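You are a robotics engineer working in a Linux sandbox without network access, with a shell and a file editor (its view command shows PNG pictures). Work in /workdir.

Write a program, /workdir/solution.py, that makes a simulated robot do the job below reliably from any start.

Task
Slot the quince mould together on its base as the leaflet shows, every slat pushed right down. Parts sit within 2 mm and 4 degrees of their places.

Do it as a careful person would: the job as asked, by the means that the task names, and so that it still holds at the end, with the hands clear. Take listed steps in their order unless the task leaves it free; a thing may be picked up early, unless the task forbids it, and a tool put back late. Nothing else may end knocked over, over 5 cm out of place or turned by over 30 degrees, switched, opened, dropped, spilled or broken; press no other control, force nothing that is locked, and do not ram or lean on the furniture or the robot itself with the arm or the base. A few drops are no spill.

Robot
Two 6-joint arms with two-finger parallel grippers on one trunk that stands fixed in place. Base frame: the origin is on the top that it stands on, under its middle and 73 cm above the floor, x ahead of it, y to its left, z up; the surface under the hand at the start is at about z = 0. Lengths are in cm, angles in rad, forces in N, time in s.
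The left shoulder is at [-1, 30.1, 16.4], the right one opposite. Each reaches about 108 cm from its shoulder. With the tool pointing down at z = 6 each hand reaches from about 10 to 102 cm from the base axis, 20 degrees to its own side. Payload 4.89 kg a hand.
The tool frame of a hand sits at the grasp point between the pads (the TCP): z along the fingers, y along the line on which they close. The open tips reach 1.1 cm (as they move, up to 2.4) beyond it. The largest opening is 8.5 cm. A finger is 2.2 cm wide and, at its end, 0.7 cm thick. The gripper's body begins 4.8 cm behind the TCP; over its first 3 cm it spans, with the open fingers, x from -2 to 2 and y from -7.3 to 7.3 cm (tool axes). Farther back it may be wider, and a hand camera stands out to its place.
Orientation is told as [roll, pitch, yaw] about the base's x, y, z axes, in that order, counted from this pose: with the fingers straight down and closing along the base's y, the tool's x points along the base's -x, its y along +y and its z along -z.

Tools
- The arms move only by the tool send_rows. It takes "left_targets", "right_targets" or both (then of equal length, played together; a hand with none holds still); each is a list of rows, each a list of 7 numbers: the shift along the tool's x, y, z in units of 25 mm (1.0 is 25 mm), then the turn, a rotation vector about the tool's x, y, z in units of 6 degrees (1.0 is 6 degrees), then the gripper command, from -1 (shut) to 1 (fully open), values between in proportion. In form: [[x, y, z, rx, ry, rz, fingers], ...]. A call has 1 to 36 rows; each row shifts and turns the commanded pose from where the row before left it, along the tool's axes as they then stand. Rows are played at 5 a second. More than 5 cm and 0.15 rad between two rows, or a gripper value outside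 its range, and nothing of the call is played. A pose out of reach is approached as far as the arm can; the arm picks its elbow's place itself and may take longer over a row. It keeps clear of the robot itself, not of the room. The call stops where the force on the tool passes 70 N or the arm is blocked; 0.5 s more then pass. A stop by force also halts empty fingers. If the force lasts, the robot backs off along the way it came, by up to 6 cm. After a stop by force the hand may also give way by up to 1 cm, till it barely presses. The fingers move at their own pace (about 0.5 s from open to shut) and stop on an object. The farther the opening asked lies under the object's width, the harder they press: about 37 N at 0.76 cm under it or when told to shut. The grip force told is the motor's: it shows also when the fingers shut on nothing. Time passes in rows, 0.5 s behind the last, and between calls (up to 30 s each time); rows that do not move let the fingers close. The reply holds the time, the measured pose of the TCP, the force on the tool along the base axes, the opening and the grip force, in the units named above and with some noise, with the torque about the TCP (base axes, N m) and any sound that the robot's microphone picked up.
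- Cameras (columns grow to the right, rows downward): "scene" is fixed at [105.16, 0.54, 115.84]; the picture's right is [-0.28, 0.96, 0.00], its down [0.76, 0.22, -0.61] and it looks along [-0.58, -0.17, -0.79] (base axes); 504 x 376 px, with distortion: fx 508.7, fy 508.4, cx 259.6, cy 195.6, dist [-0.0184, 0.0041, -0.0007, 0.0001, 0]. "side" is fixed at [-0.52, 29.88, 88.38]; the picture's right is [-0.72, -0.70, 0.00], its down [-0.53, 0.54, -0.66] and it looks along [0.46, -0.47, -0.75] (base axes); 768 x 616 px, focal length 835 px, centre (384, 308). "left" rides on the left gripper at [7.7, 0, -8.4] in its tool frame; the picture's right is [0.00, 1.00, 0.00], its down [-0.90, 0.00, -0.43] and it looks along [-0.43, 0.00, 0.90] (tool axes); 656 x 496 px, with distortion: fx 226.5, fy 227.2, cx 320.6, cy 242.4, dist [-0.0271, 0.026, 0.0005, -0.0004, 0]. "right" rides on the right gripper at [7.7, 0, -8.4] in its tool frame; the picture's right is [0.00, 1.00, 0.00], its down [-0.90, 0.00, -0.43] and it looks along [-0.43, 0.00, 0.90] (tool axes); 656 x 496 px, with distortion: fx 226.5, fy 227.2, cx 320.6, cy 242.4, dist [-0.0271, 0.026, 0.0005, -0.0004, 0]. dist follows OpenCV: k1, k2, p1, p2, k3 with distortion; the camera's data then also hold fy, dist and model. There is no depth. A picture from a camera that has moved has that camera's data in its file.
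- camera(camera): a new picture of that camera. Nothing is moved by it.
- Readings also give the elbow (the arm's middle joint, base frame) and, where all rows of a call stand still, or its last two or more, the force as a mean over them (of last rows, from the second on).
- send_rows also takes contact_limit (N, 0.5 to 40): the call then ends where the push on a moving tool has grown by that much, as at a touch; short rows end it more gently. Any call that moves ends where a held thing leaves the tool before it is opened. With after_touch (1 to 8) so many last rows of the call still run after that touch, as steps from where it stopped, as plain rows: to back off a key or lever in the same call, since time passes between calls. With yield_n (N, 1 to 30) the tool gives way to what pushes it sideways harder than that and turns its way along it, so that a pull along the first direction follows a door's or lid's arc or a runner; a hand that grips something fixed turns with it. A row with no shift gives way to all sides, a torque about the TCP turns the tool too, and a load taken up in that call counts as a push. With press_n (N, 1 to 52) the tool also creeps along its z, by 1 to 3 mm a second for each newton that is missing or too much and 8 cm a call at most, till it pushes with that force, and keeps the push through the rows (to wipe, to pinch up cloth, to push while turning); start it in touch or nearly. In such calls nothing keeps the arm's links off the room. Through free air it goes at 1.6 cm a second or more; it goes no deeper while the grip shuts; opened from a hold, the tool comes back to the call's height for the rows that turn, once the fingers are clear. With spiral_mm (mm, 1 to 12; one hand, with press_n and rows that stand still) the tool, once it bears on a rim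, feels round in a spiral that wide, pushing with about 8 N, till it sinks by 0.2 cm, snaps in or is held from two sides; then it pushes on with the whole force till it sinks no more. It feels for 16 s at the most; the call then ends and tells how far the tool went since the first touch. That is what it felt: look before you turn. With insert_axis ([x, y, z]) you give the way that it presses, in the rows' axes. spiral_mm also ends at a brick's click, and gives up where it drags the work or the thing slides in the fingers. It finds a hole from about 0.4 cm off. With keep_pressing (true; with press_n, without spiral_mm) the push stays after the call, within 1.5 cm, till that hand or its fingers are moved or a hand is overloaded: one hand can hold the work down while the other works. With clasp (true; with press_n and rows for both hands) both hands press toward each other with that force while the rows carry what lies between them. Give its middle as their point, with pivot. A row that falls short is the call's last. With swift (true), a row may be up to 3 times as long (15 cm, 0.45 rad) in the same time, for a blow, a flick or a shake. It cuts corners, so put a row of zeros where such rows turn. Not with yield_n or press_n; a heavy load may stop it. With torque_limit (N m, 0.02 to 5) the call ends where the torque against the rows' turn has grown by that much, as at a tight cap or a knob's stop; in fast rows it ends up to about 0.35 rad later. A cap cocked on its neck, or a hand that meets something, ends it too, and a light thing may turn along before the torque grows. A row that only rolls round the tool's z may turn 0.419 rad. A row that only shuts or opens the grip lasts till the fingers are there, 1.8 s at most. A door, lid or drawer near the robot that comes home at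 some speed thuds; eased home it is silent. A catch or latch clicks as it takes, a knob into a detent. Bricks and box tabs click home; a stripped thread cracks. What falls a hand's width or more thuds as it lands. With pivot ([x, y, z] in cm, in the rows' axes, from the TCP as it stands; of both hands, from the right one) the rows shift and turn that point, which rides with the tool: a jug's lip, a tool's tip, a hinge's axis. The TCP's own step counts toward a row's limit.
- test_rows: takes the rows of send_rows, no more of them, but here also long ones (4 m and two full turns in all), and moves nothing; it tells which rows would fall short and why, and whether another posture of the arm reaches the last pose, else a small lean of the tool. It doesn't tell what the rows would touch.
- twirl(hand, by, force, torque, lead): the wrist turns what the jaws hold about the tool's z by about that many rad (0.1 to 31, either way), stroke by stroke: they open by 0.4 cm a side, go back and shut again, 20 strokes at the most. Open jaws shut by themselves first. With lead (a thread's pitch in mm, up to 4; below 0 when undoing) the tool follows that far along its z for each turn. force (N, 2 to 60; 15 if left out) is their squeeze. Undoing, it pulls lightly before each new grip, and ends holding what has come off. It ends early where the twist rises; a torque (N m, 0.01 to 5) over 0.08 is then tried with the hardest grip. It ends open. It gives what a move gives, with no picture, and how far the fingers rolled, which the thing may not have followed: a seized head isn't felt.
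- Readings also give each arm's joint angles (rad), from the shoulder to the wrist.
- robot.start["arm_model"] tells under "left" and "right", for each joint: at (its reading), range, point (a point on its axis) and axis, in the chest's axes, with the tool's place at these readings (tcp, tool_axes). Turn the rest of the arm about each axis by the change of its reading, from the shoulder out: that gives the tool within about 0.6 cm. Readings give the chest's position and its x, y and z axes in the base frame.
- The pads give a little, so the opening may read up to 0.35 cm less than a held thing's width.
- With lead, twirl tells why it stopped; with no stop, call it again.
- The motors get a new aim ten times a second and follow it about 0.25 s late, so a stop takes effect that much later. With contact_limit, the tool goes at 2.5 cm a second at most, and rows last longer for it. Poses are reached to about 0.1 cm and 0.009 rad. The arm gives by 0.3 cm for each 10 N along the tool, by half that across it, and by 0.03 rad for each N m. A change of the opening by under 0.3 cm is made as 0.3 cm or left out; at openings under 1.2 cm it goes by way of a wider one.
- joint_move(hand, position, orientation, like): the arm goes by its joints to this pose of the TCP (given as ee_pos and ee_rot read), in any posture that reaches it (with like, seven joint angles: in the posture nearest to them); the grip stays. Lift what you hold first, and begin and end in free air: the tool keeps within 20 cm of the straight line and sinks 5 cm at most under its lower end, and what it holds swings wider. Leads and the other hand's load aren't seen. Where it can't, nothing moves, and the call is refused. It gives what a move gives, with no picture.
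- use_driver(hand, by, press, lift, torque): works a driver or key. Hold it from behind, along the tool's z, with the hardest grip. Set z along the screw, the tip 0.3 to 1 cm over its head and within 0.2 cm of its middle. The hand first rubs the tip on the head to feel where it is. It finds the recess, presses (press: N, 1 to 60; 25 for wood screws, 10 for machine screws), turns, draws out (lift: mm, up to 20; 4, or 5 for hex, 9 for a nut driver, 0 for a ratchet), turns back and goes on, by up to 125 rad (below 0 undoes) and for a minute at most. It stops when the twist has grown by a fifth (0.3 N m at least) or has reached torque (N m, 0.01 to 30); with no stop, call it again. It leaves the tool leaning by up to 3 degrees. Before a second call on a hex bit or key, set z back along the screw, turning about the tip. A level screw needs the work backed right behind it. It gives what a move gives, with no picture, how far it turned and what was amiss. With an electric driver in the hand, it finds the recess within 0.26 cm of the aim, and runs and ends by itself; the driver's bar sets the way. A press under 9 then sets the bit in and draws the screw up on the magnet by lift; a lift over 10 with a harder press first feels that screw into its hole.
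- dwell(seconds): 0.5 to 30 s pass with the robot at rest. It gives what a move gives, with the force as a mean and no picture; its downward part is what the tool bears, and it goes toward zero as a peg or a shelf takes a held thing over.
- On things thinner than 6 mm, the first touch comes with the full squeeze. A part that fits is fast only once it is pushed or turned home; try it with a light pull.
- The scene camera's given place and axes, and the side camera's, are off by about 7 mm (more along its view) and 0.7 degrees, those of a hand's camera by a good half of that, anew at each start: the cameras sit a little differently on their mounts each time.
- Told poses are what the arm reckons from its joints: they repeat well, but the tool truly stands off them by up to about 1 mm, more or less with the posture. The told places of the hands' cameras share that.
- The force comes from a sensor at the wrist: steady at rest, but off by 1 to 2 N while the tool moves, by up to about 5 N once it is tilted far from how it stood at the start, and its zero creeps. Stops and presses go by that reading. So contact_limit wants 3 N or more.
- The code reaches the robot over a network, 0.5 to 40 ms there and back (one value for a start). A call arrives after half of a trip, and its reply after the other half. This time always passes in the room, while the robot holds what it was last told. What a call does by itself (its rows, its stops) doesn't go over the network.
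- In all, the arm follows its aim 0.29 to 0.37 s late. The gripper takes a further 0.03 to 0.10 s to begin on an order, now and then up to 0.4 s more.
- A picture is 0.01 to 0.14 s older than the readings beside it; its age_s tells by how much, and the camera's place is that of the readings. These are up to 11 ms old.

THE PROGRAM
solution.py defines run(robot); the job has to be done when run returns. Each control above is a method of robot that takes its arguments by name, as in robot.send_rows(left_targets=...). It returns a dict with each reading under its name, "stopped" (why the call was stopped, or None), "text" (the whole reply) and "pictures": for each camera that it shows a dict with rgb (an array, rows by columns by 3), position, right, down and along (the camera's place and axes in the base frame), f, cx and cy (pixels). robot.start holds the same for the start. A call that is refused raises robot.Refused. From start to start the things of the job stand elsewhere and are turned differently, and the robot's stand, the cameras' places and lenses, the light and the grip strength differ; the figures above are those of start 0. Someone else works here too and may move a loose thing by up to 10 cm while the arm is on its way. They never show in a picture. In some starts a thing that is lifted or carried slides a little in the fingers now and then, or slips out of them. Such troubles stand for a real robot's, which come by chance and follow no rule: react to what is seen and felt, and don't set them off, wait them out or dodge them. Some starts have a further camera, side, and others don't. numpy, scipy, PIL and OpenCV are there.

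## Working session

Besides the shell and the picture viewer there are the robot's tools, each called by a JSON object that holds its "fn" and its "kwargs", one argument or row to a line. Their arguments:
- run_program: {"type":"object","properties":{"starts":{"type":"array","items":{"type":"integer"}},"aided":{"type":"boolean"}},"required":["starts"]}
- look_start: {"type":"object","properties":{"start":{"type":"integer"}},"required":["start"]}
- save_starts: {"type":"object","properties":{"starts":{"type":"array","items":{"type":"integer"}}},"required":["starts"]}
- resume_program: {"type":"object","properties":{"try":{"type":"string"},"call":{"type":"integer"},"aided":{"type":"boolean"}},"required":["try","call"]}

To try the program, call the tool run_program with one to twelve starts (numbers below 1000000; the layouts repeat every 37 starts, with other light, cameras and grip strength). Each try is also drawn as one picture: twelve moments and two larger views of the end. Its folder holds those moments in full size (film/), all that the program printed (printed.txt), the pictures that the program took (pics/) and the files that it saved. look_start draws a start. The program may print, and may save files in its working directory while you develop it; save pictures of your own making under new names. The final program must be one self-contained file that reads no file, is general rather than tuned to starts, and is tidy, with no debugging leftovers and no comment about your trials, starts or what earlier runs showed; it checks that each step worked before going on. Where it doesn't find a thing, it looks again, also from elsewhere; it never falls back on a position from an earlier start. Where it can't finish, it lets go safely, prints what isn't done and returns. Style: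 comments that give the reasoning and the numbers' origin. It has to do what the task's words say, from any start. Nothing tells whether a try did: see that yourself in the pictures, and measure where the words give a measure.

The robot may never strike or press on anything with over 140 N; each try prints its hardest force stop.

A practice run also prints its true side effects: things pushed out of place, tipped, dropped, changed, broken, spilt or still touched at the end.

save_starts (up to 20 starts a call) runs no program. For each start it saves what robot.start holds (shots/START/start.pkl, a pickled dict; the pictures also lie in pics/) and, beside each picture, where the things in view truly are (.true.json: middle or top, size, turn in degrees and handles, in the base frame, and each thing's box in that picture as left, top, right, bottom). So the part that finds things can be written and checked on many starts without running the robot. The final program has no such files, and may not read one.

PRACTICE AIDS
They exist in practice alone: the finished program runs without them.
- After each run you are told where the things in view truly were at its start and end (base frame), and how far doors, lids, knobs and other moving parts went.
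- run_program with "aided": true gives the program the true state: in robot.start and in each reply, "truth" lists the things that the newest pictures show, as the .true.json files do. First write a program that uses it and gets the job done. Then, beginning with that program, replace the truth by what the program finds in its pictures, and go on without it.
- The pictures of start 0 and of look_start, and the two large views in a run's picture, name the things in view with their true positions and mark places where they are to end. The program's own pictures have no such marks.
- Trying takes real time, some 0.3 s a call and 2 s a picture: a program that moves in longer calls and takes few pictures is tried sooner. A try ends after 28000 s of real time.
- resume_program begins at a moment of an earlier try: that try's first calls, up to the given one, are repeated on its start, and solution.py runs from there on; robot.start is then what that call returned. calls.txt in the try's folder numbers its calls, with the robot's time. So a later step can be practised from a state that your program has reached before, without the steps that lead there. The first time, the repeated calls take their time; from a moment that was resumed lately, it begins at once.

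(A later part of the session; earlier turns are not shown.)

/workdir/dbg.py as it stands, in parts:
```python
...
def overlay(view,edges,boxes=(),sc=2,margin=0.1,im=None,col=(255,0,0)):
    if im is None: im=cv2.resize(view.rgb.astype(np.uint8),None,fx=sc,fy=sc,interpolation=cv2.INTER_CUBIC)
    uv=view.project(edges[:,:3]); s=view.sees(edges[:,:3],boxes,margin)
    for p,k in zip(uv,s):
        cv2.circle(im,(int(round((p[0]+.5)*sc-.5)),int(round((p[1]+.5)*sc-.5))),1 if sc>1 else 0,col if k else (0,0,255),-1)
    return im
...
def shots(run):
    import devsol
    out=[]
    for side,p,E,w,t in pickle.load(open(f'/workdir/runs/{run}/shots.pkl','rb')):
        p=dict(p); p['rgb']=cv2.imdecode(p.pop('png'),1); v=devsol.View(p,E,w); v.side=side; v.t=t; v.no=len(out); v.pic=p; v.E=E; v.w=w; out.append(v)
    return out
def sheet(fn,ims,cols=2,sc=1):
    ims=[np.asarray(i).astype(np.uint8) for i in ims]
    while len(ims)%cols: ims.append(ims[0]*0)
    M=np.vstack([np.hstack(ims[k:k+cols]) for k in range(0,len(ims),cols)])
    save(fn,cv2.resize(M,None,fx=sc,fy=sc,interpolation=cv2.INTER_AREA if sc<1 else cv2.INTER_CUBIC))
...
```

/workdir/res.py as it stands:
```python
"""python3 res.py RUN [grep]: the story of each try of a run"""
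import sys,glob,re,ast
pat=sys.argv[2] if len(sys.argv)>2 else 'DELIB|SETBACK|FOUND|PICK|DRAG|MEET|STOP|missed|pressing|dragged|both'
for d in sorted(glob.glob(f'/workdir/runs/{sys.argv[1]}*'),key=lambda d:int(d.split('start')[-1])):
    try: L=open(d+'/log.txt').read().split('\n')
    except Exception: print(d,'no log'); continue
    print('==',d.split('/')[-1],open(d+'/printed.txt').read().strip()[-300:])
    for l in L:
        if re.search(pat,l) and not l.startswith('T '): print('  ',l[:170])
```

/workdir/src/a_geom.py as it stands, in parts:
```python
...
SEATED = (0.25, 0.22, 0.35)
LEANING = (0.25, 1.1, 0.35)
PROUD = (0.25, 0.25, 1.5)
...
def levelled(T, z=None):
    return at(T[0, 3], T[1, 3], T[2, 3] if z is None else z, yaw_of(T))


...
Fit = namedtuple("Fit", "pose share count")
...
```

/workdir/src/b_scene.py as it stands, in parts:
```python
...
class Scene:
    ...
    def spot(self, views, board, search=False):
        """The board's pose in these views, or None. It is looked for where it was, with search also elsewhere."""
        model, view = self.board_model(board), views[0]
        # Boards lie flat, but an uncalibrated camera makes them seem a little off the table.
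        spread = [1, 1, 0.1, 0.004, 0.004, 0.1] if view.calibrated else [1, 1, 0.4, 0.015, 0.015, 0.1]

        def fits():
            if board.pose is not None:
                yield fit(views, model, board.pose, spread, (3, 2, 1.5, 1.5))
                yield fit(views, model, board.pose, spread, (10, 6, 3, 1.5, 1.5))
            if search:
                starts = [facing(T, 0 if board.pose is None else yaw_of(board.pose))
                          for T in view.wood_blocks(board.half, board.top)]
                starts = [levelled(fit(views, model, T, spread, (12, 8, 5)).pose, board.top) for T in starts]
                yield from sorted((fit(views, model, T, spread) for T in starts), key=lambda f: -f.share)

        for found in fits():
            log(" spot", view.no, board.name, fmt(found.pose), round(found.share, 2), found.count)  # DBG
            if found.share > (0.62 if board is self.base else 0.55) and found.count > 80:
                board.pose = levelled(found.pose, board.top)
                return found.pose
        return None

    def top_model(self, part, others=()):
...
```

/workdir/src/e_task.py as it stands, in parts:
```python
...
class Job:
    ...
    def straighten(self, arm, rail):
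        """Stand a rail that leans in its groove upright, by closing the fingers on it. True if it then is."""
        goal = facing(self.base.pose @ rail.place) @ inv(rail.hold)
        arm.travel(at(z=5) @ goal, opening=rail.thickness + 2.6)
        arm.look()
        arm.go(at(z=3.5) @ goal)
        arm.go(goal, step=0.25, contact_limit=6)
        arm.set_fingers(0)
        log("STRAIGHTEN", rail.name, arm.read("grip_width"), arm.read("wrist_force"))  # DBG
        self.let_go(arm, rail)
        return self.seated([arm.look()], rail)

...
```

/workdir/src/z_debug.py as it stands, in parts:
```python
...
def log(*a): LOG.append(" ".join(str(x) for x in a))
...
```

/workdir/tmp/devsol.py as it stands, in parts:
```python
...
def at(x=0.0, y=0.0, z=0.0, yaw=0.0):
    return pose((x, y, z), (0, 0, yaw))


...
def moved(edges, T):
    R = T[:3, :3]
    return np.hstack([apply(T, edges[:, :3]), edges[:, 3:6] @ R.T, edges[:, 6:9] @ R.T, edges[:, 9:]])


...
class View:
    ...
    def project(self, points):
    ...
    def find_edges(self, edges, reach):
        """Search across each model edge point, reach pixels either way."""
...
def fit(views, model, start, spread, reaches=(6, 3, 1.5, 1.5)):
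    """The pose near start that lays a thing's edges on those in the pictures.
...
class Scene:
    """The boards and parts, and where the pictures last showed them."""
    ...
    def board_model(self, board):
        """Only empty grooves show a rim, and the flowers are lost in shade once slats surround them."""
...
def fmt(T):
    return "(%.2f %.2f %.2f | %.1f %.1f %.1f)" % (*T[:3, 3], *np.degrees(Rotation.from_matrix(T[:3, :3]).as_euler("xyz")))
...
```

{"fn": "run_program", "kwargs": {
  "starts": [13,14,21,22,23,24,25,26],
  "aided": true
}}

```text
start 13: the program ran to its end; ended at 437 s after 278 calls; force stops 0; side effects: none; picture: runs/031_start13/film.png
truly, at the start (base frame, cm): mould base middle [32.8, -7.8, 1.3], turned -88.0 degrees; side rail middle [32.6, 21.2, 3.4], turned 0.0 degrees; middle rail middle [32.6, 16.4, 3.4], turned 0.0 degrees; side rail middle [32.6, 11.6, 3.4], turned 0.0 degrees; end slat middle [33.8, -29.6, 3.1], turned -7.0 degrees; thin slat middle [33.3, -34.4, 3.1], turned -7.0 degrees; thin slat middle [32.7, -39.1, 3.1], turned -7.0 degrees; end slat middle [32.1, -43.9, 3.1], turned -7.0 degrees; mould leaflet middle [55.5, -10.0, 13.3], turned -90.0 degrees; rail holder middle [32.6, 16.4, 0.9], turned -90.0 degrees; slat holder middle [33.0, -36.8, 0.9], turned -97.0 degrees
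truly, at the end (base frame, cm): mould base middle [32.8, -7.7, 1.3], turned -88.0 degrees; side rail middle [38.4, -7.5, 4.5], turned -88.0 degrees; middle rail middle [32.8, -7.7, 4.5], turned -88.0 degrees; side rail middle [27.2, -7.9, 4.5], turned -88.0 degrees; end slat middle [32.4, 1.6, 4.9], turned 2.0 degrees; thin slat middle [32.7, -4.6, 4.9], turned 2.0 degrees; thin slat middle [32.9, -10.8, 4.9], turned 2.0 degrees; end slat middle [33.2, -17.0, 4.9], turned 2.0 degrees; slat holder middle [33.0, -36.7, 0.9], turned -97.0 degrees

start 14: the program ran to its end; ended at 496 s after 307 calls; force stops 0; side effects: none; picture: runs/031_start14/film.png
truly, at the start (base frame, cm): mould base middle [33.2, -6.5, 1.3], turned -87.0 degrees; side rail middle [32.6, 21.2, 3.4], turned 0.0 degrees; middle rail middle [32.6, 16.4, 3.4], turned 0.0 degrees; side rail middle [32.6, 11.6, 3.4], turned 0.0 degrees; end slat middle [33.0, -30.5, 3.1], turned -18.0 degrees; thin slat middle [31.5, -35.1, 3.1], turned -18.0 degrees; thin slat middle [30.0, -39.7, 3.1], turned -18.0 degrees; end slat middle [28.5, -44.2, 3.1], turned -18.0 degrees; mould leaflet middle [56.3, -11.3, 13.3], turned -91.0 degrees; slat holder middle [30.8, -37.4, 0.9], turned -108.0 degrees; rail holder middle [32.6, 16.4, 0.9], turned -90.0 degrees
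truly, at the end (base frame, cm): mould base middle [33.2, -6.4, 1.3], turned -87.0 degrees; side rail middle [38.8, -6.2, 4.5], turned 93.0 degrees; middle rail middle [33.2, -6.5, 4.5], turned -87.0 degrees; side rail middle [27.6, -6.7, 4.5], turned -87.0 degrees; end slat middle [32.8, 2.8, 4.9], turned 3.0 degrees; thin slat middle [33.1, -3.3, 4.9], turned 2.0 degrees; thin slat middle [33.4, -9.6, 4.9], turned 3.0 degrees; end slat middle [33.7, -15.7, 4.9], turned 2.0 degrees; slat holder middle [30.8, -37.4, 0.9], turned -108.0 degrees

start 21: the program ran to its end; ended at 477 s after 303 calls; force stops 0; side effects: none; picture: runs/031_start21/film.png
truly, at the start (base frame, cm): mould base middle [33.3, -7.3, 1.3], turned -99.0 degrees; side rail middle [32.6, 21.2, 3.4], turned 0.0 degrees; middle rail middle [32.6, 16.4, 3.4], turned 0.0 degrees; side rail middle [32.6, 11.6, 3.4], turned 0.0 degrees; end slat middle [32.5, -28.1, 3.1], turned -3.0 degrees; thin slat middle [32.3, -32.9, 3.1], turned -3.0 degrees; thin slat middle [32.0, -37.7, 3.1], turned -3.0 degrees; end slat middle [31.8, -42.5, 3.1], turned -3.0 degrees; mould leaflet middle [55.5, -10.0, 13.3], turned -90.0 degrees; rail holder middle [32.6, 16.4, 0.9], turned -90.0 degrees
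truly, at the end (base frame, cm): mould base middle [33.3, -7.4, 1.3], turned -99.0 degrees; side rail middle [27.7, -6.6, 4.5], turned 81.0 degrees; middle rail middle [33.2, -7.4, 4.5], turned 81.0 degrees; side rail middle [38.8, -8.2, 4.5], turned 81.0 degrees; end slat middle [31.9, -16.6, 4.9], turned -8.0 degrees; thin slat middle [32.8, -10.5, 4.9], turned -9.0 degrees; thin slat middle [33.6, -4.4, 4.9], turned -9.0 degrees; end slat middle [34.6, 1.8, 4.9], turned -8.0 degrees; slat holder middle [32.2, -35.4, 0.9], turned -93.0 degrees

start 22: the program ran to its end; ended at 543 s after 332 calls; force stops 0; side effects: none; picture: runs/031_start22/film.png
truly, at the start (base frame, cm): mould base middle [27.9, -12.3, 1.3], turned -91.0 degrees; side rail middle [27.6, 21.2, 3.4], turned 0.0 degrees; middle rail middle [27.6, 16.4, 3.4], turned 0.0 degrees; side rail middle [27.6, 11.6, 3.4], turned 0.0 degrees; end slat middle [29.0, -29.8, 3.1], turned 0.0 degrees; thin slat middle [29.0, -34.6, 3.1], turned 0.0 degrees; thin slat middle [29.0, -39.4, 3.1], turned 0.0 degrees; end slat middle [29.0, -44.2, 3.1], turned 0.0 degrees; mould leaflet middle [50.5, -10.0, 13.3], turned -90.0 degrees; rail holder middle [27.6, 16.4, 0.9], turned -90.0 degrees; slat holder middle [29.0, -37.0, 0.9], turned -90.0 degrees
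truly, at the end (base frame, cm): mould base middle [27.9, -12.4, 1.3], turned -91.0 degrees; side rail middle [33.5, -12.6, 4.5], turned 89.0 degrees; middle rail middle [27.9, -12.4, 4.5], turned 89.0 degrees; side rail middle [22.3, -12.3, 4.5], turned 89.0 degrees; end slat middle [28.1, -3.2, 4.9], turned -1.0 degrees; thin slat middle [27.9, -9.4, 4.9], turned -1.0 degrees; thin slat middle [27.8, -15.6, 4.9], turned -1.0 degrees; end slat middle [27.6, -21.8, 4.9], turned -1.0 degrees; slat holder middle [29.0, -37.0, 0.9], turned -90.0 degrees

start 23: the program ran to its end; ended at 434 s after 272 calls; force stops 0; side effects: none; picture: runs/031_start23/film.png
truly, at the start (base frame, cm): mould base middle [31.6, -8.8, 1.3], turned -86.0 degrees; side rail middle [32.6, 21.2, 3.4], turned 0.0 degrees; middle rail middle [32.6, 16.4, 3.4], turned 0.0 degrees; side rail middle [32.6, 11.6, 3.4], turned 0.0 degrees; end slat middle [33.0, -29.4, 3.1], turned 5.0 degrees; thin slat middle [33.4, -34.1, 3.1], turned 5.0 degrees; thin slat middle [33.8, -38.9, 3.1], turned 5.0 degrees; end slat middle [34.3, -43.7, 3.1], turned 5.0 degrees; mould leaflet middle [56.2, -11.8, 13.3], turned -91.0 degrees; slat holder middle [33.6, -36.5, 0.9], turned -85.0 degrees; rail holder middle [32.6, 16.4, 0.9], turned -90.0 degrees
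truly, at the end (base frame, cm): mould base middle [31.6, -8.8, 1.3], turned -86.0 degrees; side rail middle [37.2, -8.4, 4.5], turned -85.0 degrees; middle rail middle [31.6, -8.8, 4.5], turned -85.0 degrees; side rail middle [26.0, -9.2, 4.5], turned -85.0 degrees; end slat middle [30.8, 0.5, 4.9], turned 4.0 degrees; thin slat middle [31.4, -5.7, 4.9], turned 4.0 degrees; thin slat middle [31.8, -11.9, 4.9], turned 4.0 degrees; end slat middle [32.4, -18.0, 4.9], turned 4.0 degrees; slat holder middle [33.6, -36.6, 0.9], turned -85.0 degrees

start 24: the program ran to its end; ended at 482 s after 312 calls; force stops 0; side effects: none; picture: runs/031_start24/film.png
truly, at the start (base frame, cm): mould base middle [27.9, -8.2, 1.3], turned 38.0 degrees; side rail middle [32.6, 21.2, 3.4], turned 0.0 degrees; middle rail middle [32.6, 16.4, 3.4], turned 0.0 degrees; side rail middle [32.6, 11.6, 3.4], turned 0.0 degrees; end slat middle [33.1, -29.6, 3.1], turned -5.0 degrees; thin slat middle [32.7, -34.3, 3.1], turned -5.0 degrees; thin slat middle [32.2, -39.1, 3.1], turned -5.0 degrees; end slat middle [31.7, -43.9, 3.1], turned -5.0 degrees; mould leaflet middle [55.5, -10.0, 13.3], turned -90.0 degrees; slat holder middle [32.4, -36.7, 0.9], turned -95.0 degrees; rail holder middle [32.6, 16.4, 0.9], turned -90.0 degrees
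truly, at the end (base frame, cm): mould base middle [27.9, -8.2, 1.3], turned 38.0 degrees; side rail middle [24.5, -3.8, 4.5], turned 38.0 degrees; middle rail middle [27.9, -8.2, 4.5], turned 38.0 degrees; side rail middle [31.4, -12.6, 4.5], turned 38.0 degrees; end slat middle [20.6, -14.0, 4.9], turned -52.0 degrees; thin slat middle [25.5, -10.1, 4.9], turned -52.0 degrees; thin slat middle [30.3, -6.3, 4.9], turned -52.0 degrees; end slat middle [35.3, -2.4, 4.9], turned -52.0 degrees; slat holder middle [32.4, -36.8, 0.9], turned -96.0 degrees

start 25: the program ran to its end; ended at 500 s after 304 calls; force stops 0; side effects: none; picture: runs/031_start25/film.png
truly, at the start (base frame, cm): mould base middle [31.1, -8.3, 1.3], turned 105.0 degrees; side rail middle [32.6, 21.2, 3.4], turned 0.0 degrees; middle rail middle [32.6, 16.4, 3.4], turned 0.0 degrees; side rail middle [32.6, 11.6, 3.4], turned 0.0 degrees; end slat middle [33.1, -27.8, 3.1], turned -4.0 degrees; thin slat middle [32.8, -32.6, 3.1], turned -4.0 degrees; thin slat middle [32.5, -37.4, 3.1], turned -4.0 degrees; end slat middle [32.2, -42.2, 3.1], turned -4.0 degrees; mould leaflet middle [55.5, -10.0, 13.3], turned -90.0 degrees; rail holder middle [32.6, 16.4, 0.9], turned -90.0 degrees; slat holder middle [32.6, -35.0, 0.9], turned -94.0 degrees
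truly, at the end (base frame, cm): mould base middle [31.1, -8.3, 1.3], turned 105.0 degrees; side rail middle [36.5, -6.8, 4.5], turned -75.0 degrees; middle rail middle [31.1, -8.3, 4.5], turned -75.0 degrees; side rail middle [25.7, -9.7, 4.5], turned -75.0 degrees; end slat middle [28.7, 0.7, 4.9], turned 15.0 degrees; thin slat middle [30.3, -5.3, 4.9], turned 15.0 degrees; thin slat middle [31.9, -11.3, 4.9], turned 15.0 degrees; end slat middle [33.5, -17.2, 4.9], turned 15.0 degrees; slat holder middle [32.6, -35.0, 0.9], turned -94.0 degrees

start 26: the program ran to its end; ended at 598 s after 371 calls; force stops 0; side effects: none; picture: runs/031_start26/film.png
truly, at the start (base frame, cm): mould base middle [28.8, -6.5, 1.3], turned -13.0 degrees; side rail middle [32.6, 21.2, 3.4], turned 0.0 degrees; middle rail middle [32.6, 16.4, 3.4], turned 0.0 degrees; side rail middle [32.6, 11.6, 3.4], turned 0.0 degrees; end slat middle [34.0, -27.3, 3.1], turned 3.0 degrees; thin slat middle [34.3, -32.1, 3.1], turned 3.0 degrees; thin slat middle [34.5, -36.9, 3.1], turned 3.0 degrees; end slat middle [34.8, -41.7, 3.1], turned 3.0 degrees; slat holder middle [34.4, -34.5, 0.9], turned -87.0 degrees; mould leaflet middle [55.5, -11.5, 13.3], turned -90.0 degrees; rail holder middle [32.6, 16.4, 0.9], turned -90.0 degrees
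truly, at the end (base frame, cm): mould base middle [28.8, -6.5, 1.3], turned -13.0 degrees; side rail middle [30.1, -1.0, 4.5], turned -13.0 degrees; middle rail middle [28.8, -6.5, 4.5], turned -13.0 degrees; side rail middle [27.5, -11.9, 4.5], turned -13.0 degrees; end slat middle [19.7, -4.3, 4.9], turned 76.0 degrees; thin slat middle [25.7, -5.8, 4.9], turned -103.0 degrees; thin slat middle [31.8, -7.2, 4.9], turned 77.0 degrees; end slat middle [37.8, -8.7, 4.9], turned 76.0 degrees; slat holder middle [34.4, -34.6, 0.9], turned -87.0 degrees
```

```bash
cd /workdir; python3 res.py 031 'SETBACK|FOUND|PICK|DRAG|missed|STRAIGHT' | sed 's/np.float64//g; s/\[[0-9, ]*\] //' | cut -c1-110 | head -90
```

```text
== 031_start13 
   SETBACK Setback('the first thin slat slipped out of the fingers')
   FOUND first thin slat (32.68 -4.43 6.67 | -38.2 0.1 -177.8) 0.092
   PICK left roll 0 (2.40 0.00 -0.47 | 0.0 0.0 0.0) at (35.12 -5.44 8.08 | 38.2 -0.1 2.2) 2.4 0.68
== 031_start14 
   SETBACK Setback('the views of the base disagree')
   SETBACK Setback('the second side rail slipped out of the fingers')
   FOUND second side rail (36.04 0.03 3.09 | -91.1 0.3 95.1) 0.136
   PICK right roll 1 (7.30 -1.76 -2.60 | 90.0 0.0 0.0) at (35.36 7.31 4.81 | -1.1 0.3 95.1) 7.0 2.11
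   STRAIGHTEN middle rail 0.61 [ 0.3 -0.3  0.1]
== 031_start21 
   SETBACK Setback('the second side rail slipped out of the fingers')
   FOUND second side rail (28.95 1.09 5.16 | 0.0 0.1 58.1) 0.095
   PICK right roll 0 (0.00 0.00 -0.66 | 0.0 0.0 0.0) at (28.95 1.09 7.10 | 0.0 0.1 58.1) 2.8 0.16
== 031_start22 
   SETBACK Setback('the second side rail slipped out of the fingers')
   FOUND second side rail (29.01 5.03 0.51 | 90.6 -0.3 7.6) 0.179
   DRAG left (29.01 5.02 3.41 | 0.0 0.0 7.6) [-4.956 -0.661  0.   ]
   FOUND second side rail (24.10 4.40 0.48 | -90.2 0.1 -172.3) 0.244
   PICK left roll -1 (-7.30 1.61 -2.60 | -90.0 0.0 0.0) at (16.87 3.42 2.08 | 0.2 -0.1 7.7) 7.0 1.76
   STRAIGHTEN middle rail 0.61 [-0.2  0.7  0.7]
== 031_start23 
   SETBACK Setback('the first thin slat slipped out of the fingers')
   FOUND first thin slat (31.93 -12.84 7.03 | 0.6 0.1 -176.6) 0.103
   PICK right roll 0 (2.40 0.00 -0.47 | 0.0 0.0 0.0) at (34.33 -12.67 8.81 | -0.6 -0.1 3.4) 2.4 -0.05
== 031_start24 
   SETBACK Setback('the first thin slat slipped out of the fingers')
   FOUND first thin slat (27.68 -8.55 7.38 | -90.2 0.2 -48.7) 0.143
   PICK right roll 1 (-2.40 -0.58 -2.25 | 90.0 0.0 0.0) at (26.10 -6.75 7.96 | -0.2 0.2 -48.7) 6.3 1.17
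== 031_start25 
   SETBACK Setback('the first thin slat slipped out of the fingers')
   FOUND first thin slat (31.11 -7.41 7.36 | 89.4 -0.0 -168.2) 0.142
   PICK right roll 1 (-3.60 -0.58 -2.25 | 90.0 0.0 0.0) at (27.58 -8.15 7.95 | 0.6 0.0 11.8) 6.3 1.1
== 031_start26 
   SETBACK Setback('the first thin slat slipped out of the fingers')
   FOUND first thin slat (24.59 -16.75 4.09 | 79.6 27.9 -127.4) 0.122
   PICK left roll -1 (-3.04 0.48 -2.25 | -90.0 0.0 17.2) at (26.16 -14.85 5.94 | -9.3 11.0 -124.3) 6.3 2.02
   FOUND first side rail (27.57 -11.49 4.51 | 13.3 0.1 166.9) 0.051
   PICK left roll 0 (0.00 0.00 -0.66 | 0.0 0.0 0.0) at (27.67 -11.06 6.40 | -13.3 -0.1 -13.1) 2.8 0.17
```

```bash
cd /workdir && grep -v "^T " runs/031_start14/log.txt | head -24 | cut -c1-170; grep -h "^calib" runs/03[01]*/log.txt runs/02[45]*/log.txt | awk '{print $NF}' | sort -n | awk '{a[NR]=$1} END{print NR, a[1], a[int(NR/2)], a[int(NR*0.9)], a[NR-2], a[NR-1], a[NR]}'; grep -h SEATED runs/031_start26/log.txt | sed 's/\[[0-9, ]*, [0-9]*\]/multi/' | head -12
```

```text
 spot 0 base (33.35 -6.16 2.44 | 0.1 1.0 -86.8) 0.97 1059
 spot 1 base (33.23 -6.62 2.40 | 0.6 0.1 -87.0) 0.99 910
 spot 2 base (33.41 -6.29 2.37 | -0.0 0.7 -86.9) 0.99 1064
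 spot 3 base (33.35 -6.30 2.44 | 0.1 0.6 -86.9) 0.99 1052
 spot 4 base (33.10 -6.05 2.43 | -0.5 0.4 -87.0) 0.97 908
calib right [ 0.178 -0.158 -0.293  0.001 -0.012  0.     0.301 -0.03  -0.001 -0.005] 1.9563619863322617
leaflet 47.11800000000001 -31.078000000000024 9.122999999999742
 spot 5 slat holder (30.63 -37.25 1.79 | 0.1 -0.0 -18.1) 0.94 644
 spot 6 base (33.15 -6.49 1.82 | 0.1 0.3 -87.3) 0.79 908
 spot 7 base (33.20 -6.65 1.81 | 0.1 0.3 -87.3) 0.83 812
 spot 8 base (33.29 -6.46 1.81 | -0.3 0.2 -87.3) 0.83 929
 spot 9 base (33.25 -6.47 1.97 | -0.5 1.2 -87.4) 0.63 676
 spot 10 base (33.15 -6.34 1.81 | 0.0 0.0 -87.3) 0.83 812
calib left [ 0.054  0.059 -0.8   -0.007 -0.004  0.001  0.153 -0.028 -0.002 -0.003] 6.692356532798504
SETBACK Setback('the views of the base disagree')
 spot 11 base (33.17 -6.50 1.85 | 0.1 0.4 -87.2) 0.79 903
 spot 12 base (33.21 -6.62 1.81 | 0.1 0.3 -87.3) 0.81 796
 spot 13 base (33.28 -6.47 1.82 | -0.3 0.2 -87.3) 0.82 922
 spot 14 base (33.28 -6.44 1.94 | -1.0 0.8 -87.4) 0.62 731
 spot 14 base (33.25 -6.44 1.82 | -0.1 0.1 -87.3) 0.78 888
 spot 15 base (33.15 -6.35 1.82 | 0.1 0.0 -87.3) 0.83 814
calib left [ 0.02   0.154 -0.779 -0.003 -0.003  0.001  0.138 -0.023 -0.002 -0.002] 3.0186557785325974
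leaflet 46.751000000000005 -30.98 8.381809999999767
 spot 16 rail holder (32.45 16.35 1.67 | -0.1 0.0 -0.1) 0.87 694
73 1.0178395502809143 2.195870247178687 3.3345424923659737 4.034984737787033 4.097787634806267 6.692356532798504
SEATED? middle rail [20] [0.009 0.037 0.03 ] 0.93 165
SEATED? first side rail [28] [0.007 0.029 0.024] 0.97 207
SEATED? second side rail [34] [0.021 0.035 0.04 ] 0.98 207
SEATED? middle rail multi [0.014 0.043 0.034] 0.82 819
SEATED? first side rail multi [0.009 1.136 0.071] 0.78 960
SEATED? second side rail multi [0.022 0.016 0.029] 0.8 1034
SEATED? first side rail multi [0.009 1.136 0.071] 0.78 960
SEATED? first side rail [66] [0.01  0.042 0.036] 0.94 205
SEATED? middle rail multi [0.004 0.04  0.039] 0.84 824
SEATED? first side rail multi [0.004 0.065 0.002] 0.82 1080
SEATED? second side rail multi [0.023 0.015 0.036] 0.78 1021
SEATED? middle rail multi [0.043 0.043 0.017] 0.6 766
```

```bash
cd /workdir && grep "^ spot" runs/031_start14/log.txt | sed -n '20,32p' | cut -c1-100; cat > tmp/c1.py <<'EOF'
import sys; sys.path.insert(0,'/workdir'); import dbg,numpy as np
from devsol import *
S=dbg.shots('031_start14'); sc=Scene(); ims=[]
for k in (7,9):
    v=S[k]; T=at(33.2,-6.5,2.6,np.radians(-87.2)); m=sc.board_model(sc.base)
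    for r in ((3,2,1.5,1.5),(10,6,3,1.5,1.5),(12,8,5,3,2,1.5,1.5)):
        f=fit([v],m,T,[1,1,.4,.015,.015,.1],r); print(k,r,fmt(f.pose),round(f.share,2))
    e=moved(m(v,f.pose),f.pose); tg,ac,fo=v.find_edges(e,1.5); good=fo&(np.abs(np.sum((tg-v.project(e[:,:3]))*ac,1))<0.8)
    im=dbg.overlay(v,e[good],col=(0,255,0)); ims.append(dbg.overlay(v,e[~good],im=im)[100:800,200:1150])
dbg.sheet('/workdir/tmp/a.png',ims,2,1)
EOF
python3 tmp/c1.py
```

```text
 spot 20 base (33.13 -6.49 2.63 | 0.0 0.2 -87.5) 0.96 692
 spot 21 base (33.18 -6.52 2.60 | -0.0 0.1 -87.5) 0.95 508
 spot 22 base (33.18 -6.47 2.59 | 0.1 0.2 -87.4) 0.92 604
 spot 23 rail holder (32.53 16.42 1.70 | 0.0 -0.1 -0.0) 0.73 495
 spot 26 base (33.14 -6.47 2.59 | -0.2 0.2 -87.5) 0.94 528
 spot 27 base (33.20 -6.49 2.57 | -0.3 0.1 -87.5) 0.94 377
 spot 28 base (33.21 -6.50 2.59 | -0.3 0.1 -87.4) 0.9 362
 spot 29 base (33.16 -6.48 2.60 | -0.2 0.1 -87.5) 0.93 486
 spot 30 rail holder (32.51 16.42 1.74 | -0.1 -0.1 -0.0) 0.76 522
 spot 33 base (33.14 -6.48 2.59 | 0.1 0.1 -87.5) 0.6 2377
 spot 33 base (33.14 -6.48 2.59 | 0.1 0.1 -87.5) 0.6 2373
 spot 33 rail holder (32.54 16.39 1.64 | -0.0 0.2 0.2) 0.51 1257
 spot 33 rail holder (32.54 16.39 1.64 | -0.0 0.2 0.2) 0.51 1257
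7 (3, 2, 1.5, 1.5) (33.20 -6.65 1.81 | 0.1 0.3 -87.3) 0.82
7 (10, 6, 3, 1.5, 1.5) (33.20 -6.65 1.81 | 0.1 0.3 -87.3) 0.83
7 (12, 8, 5, 3, 2, 1.5, 1.5) (33.20 -6.65 1.81 | 0.1 0.3 -87.3) 0.82
9 (3, 2, 1.5, 1.5) (33.25 -6.47 1.87 | -0.9 0.6 -87.4) 0.63
9 (10, 6, 3, 1.5, 1.5) (33.24 -6.46 1.80 | -0.1 0.1 -87.3) 0.8
9 (12, 8, 5, 3, 2, 1.5, 1.5) (33.24 -6.46 1.80 | -0.1 0.1 -87.3) 0.79
```

View /workdir/tmp/a.png

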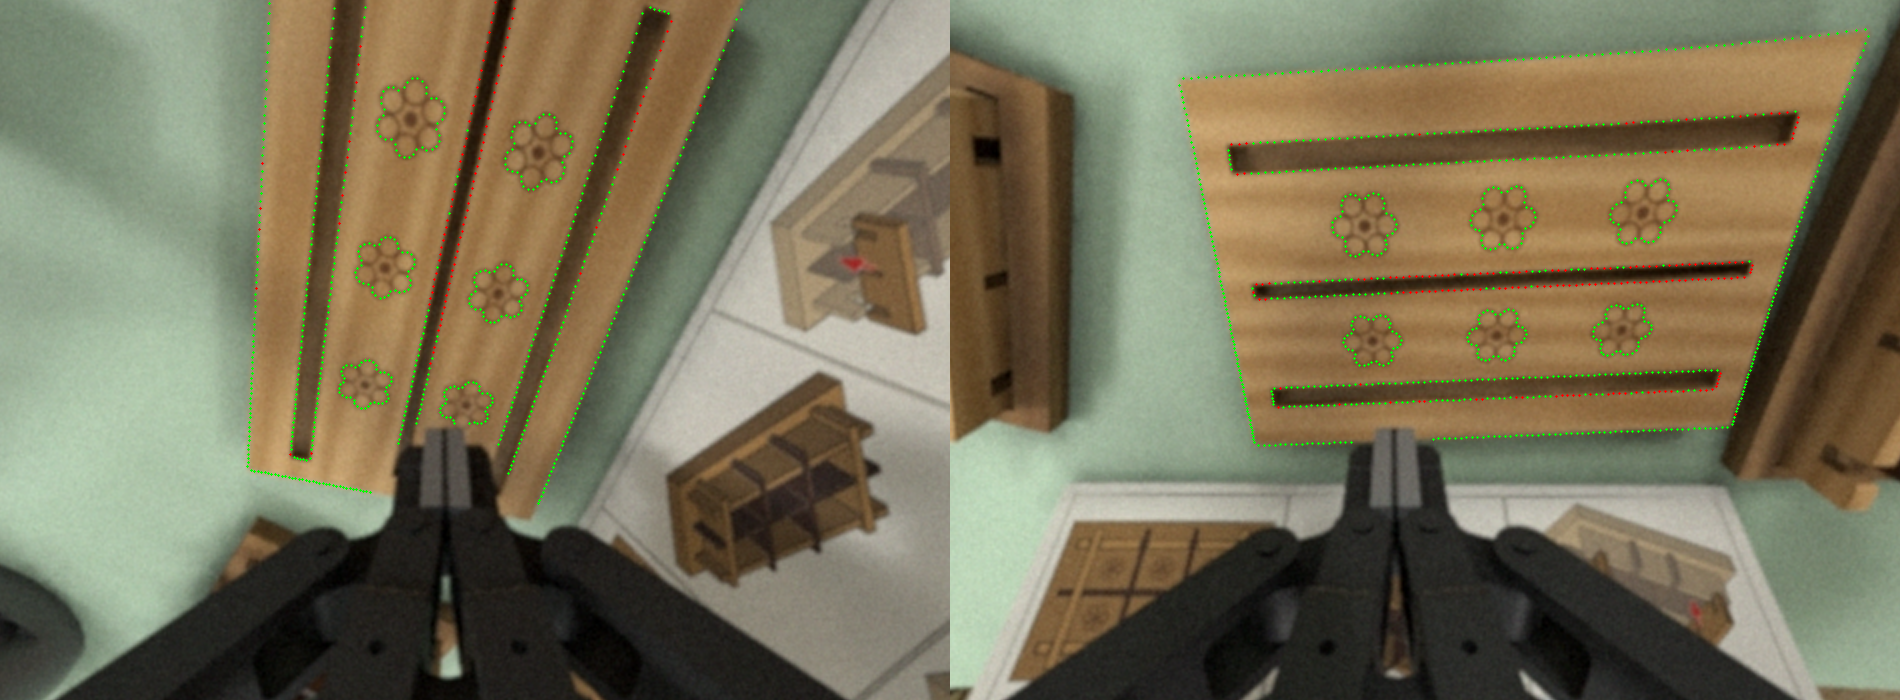

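```bash
cd /workdir && python3 - <<'EOF'
import sys; sys.path.insert(0,'tmp'); from sub import sub
sub('b_scene.py','''        for found in fits():
            log(" spot", view.no, board.name, fmt(found.pose), round(found.share, 2), found.count)  # DBG
            if found.share > (0.62 if board is self.base else 0.55) and found.count > 80:
                board.pose = levelled(found.pose, board.top)
                return found.pose
        return None
''','''        best = Fit(None, 0.62 if board is self.base else 0.55, 0)
        for found in fits():
            log(" spot", view.no, board.name, fmt(found.pose), round(found.share, 2), found.count)  # DBG
            if found.share > best.share and found.count > 80:
                best = found
            if best.share > 0.85:
                break
        if best.pose is not None:
            board.pose = levelled(best.pose, board.top)
        return best.pose
''')
sub('a_geom.py','LEANING = (0.25, 1.1, 0.35)','LEANING = (0.25, 1.25, 0.35)')
sub('e_task.py','opening=rail.thickness + 2.6','opening=rail.thickness + 3')
EOF
cat > tmp/sp.py <<'EOF'
import sys,re,glob,numpy as np
np.set_printoptions(precision=2,suppress=True,linewidth=200)
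A={}
for f in [f for p in sys.argv[1:] for f in glob.glob(f'/workdir/runs/{p}*/log.txt')]:
    L=[l for l in open(f) if not l.startswith(('T ','NOTE'))]; B={}
    multi={int(m[1]) for l in L for m in [re.search(r'(?:FOUND|SEATED).*?\[(\d+), ',l)] if m}
    for l in L:
        m=re.match(r' spot (\d+) (.*?) \(.*\) (\S+) (\d+)',l)
        if m:
            k=(int(m[1]),m[2]); B[k]=max(B.get(k,(0,0)),(float(m[3]),int(m[4])))
        m=re.match(r' part (\d+) \(.*\) (\S+) (\d+)',l)
        if m: B[(int(m[1]),'part')]=(float(m[2]),int(m[3]))
    for (k,n),(s,c) in B.items(): A.setdefault((n,k in multi),[]).append((s,c,f.split('/')[-2],k))
for k,v in sorted(A.items()):
    v.sort(); print(k,len(v),np.percentile([x[0] for x in v],(1,5,50)),'count',np.percentile([x[1] for x in v],(0,1,50)),v[:4])
EOF
python3 tmp/sp.py 021 024 025 030 031
```

```text
('base', False) 1712 [0.78 0.84 0.99] count [125. 132. 398.] [(0.63, 676, '031_start14', 9), (0.66, 767, '025_start43', 1), (0.69, 677, '025_start43', 4), (0.71, 736, '031_start21', 10)]
('base', True) 136 [0.52 0.62 0.88] count [ 202.    233.35 1113.5 ] [(0.5, 202, '021_start6', 60), (0.5, 226, '021_start6', 73), (0.56, 2303, '021_start8', 59), (0.58, 2361, '030_start14', 29)]
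('part', False) 300 [0.53 0.61 0.83] count [46. 72. 95.] [(0.48, 46, '024_start47', 36), (0.52, 90, '024_start45', 13), (0.53, 78, '021_start7', 42), (0.53, 94, '024_start44', 13)]
('rail holder', False) 175 [0.67 0.72 0.84] count [410.   426.96 582.  ] [(0.63, 410, '024_start37', 12), (0.66, 457, '031_start14', 17), (0.67, 442, '031_start24', 12), (0.68, 424, '025_start37', 12)]
('rail holder', True) 60 [0.   0.07 0.79] count [   0.    0. 1918.] [(0, 0, '021_start6', 54), (0, 0, '021_start6', 60), (0, 0, '021_start6', 73), (0.07, 2, '025_start43', 73)]
('slat holder', False) 213 [0.75 0.81 0.92] count [468.   486.96 562.  ] [(0.69, 468, '021_start7', 63), (0.73, 539, '021_start7', 70), (0.75, 552, '024_start44', 55), (0.76, 507, '024_start44', 48)]
('slat holder', True) 60 [0.49 0.56 0.78] count [ 45.    50.31 992.5 ] [(0.45, 1264, '030_start18', 54), (0.52, 1907, '021_start4', 51), (0.53, 2601, '030_start18', 60), (0.56, 2519, '021_start6', 54)]
```

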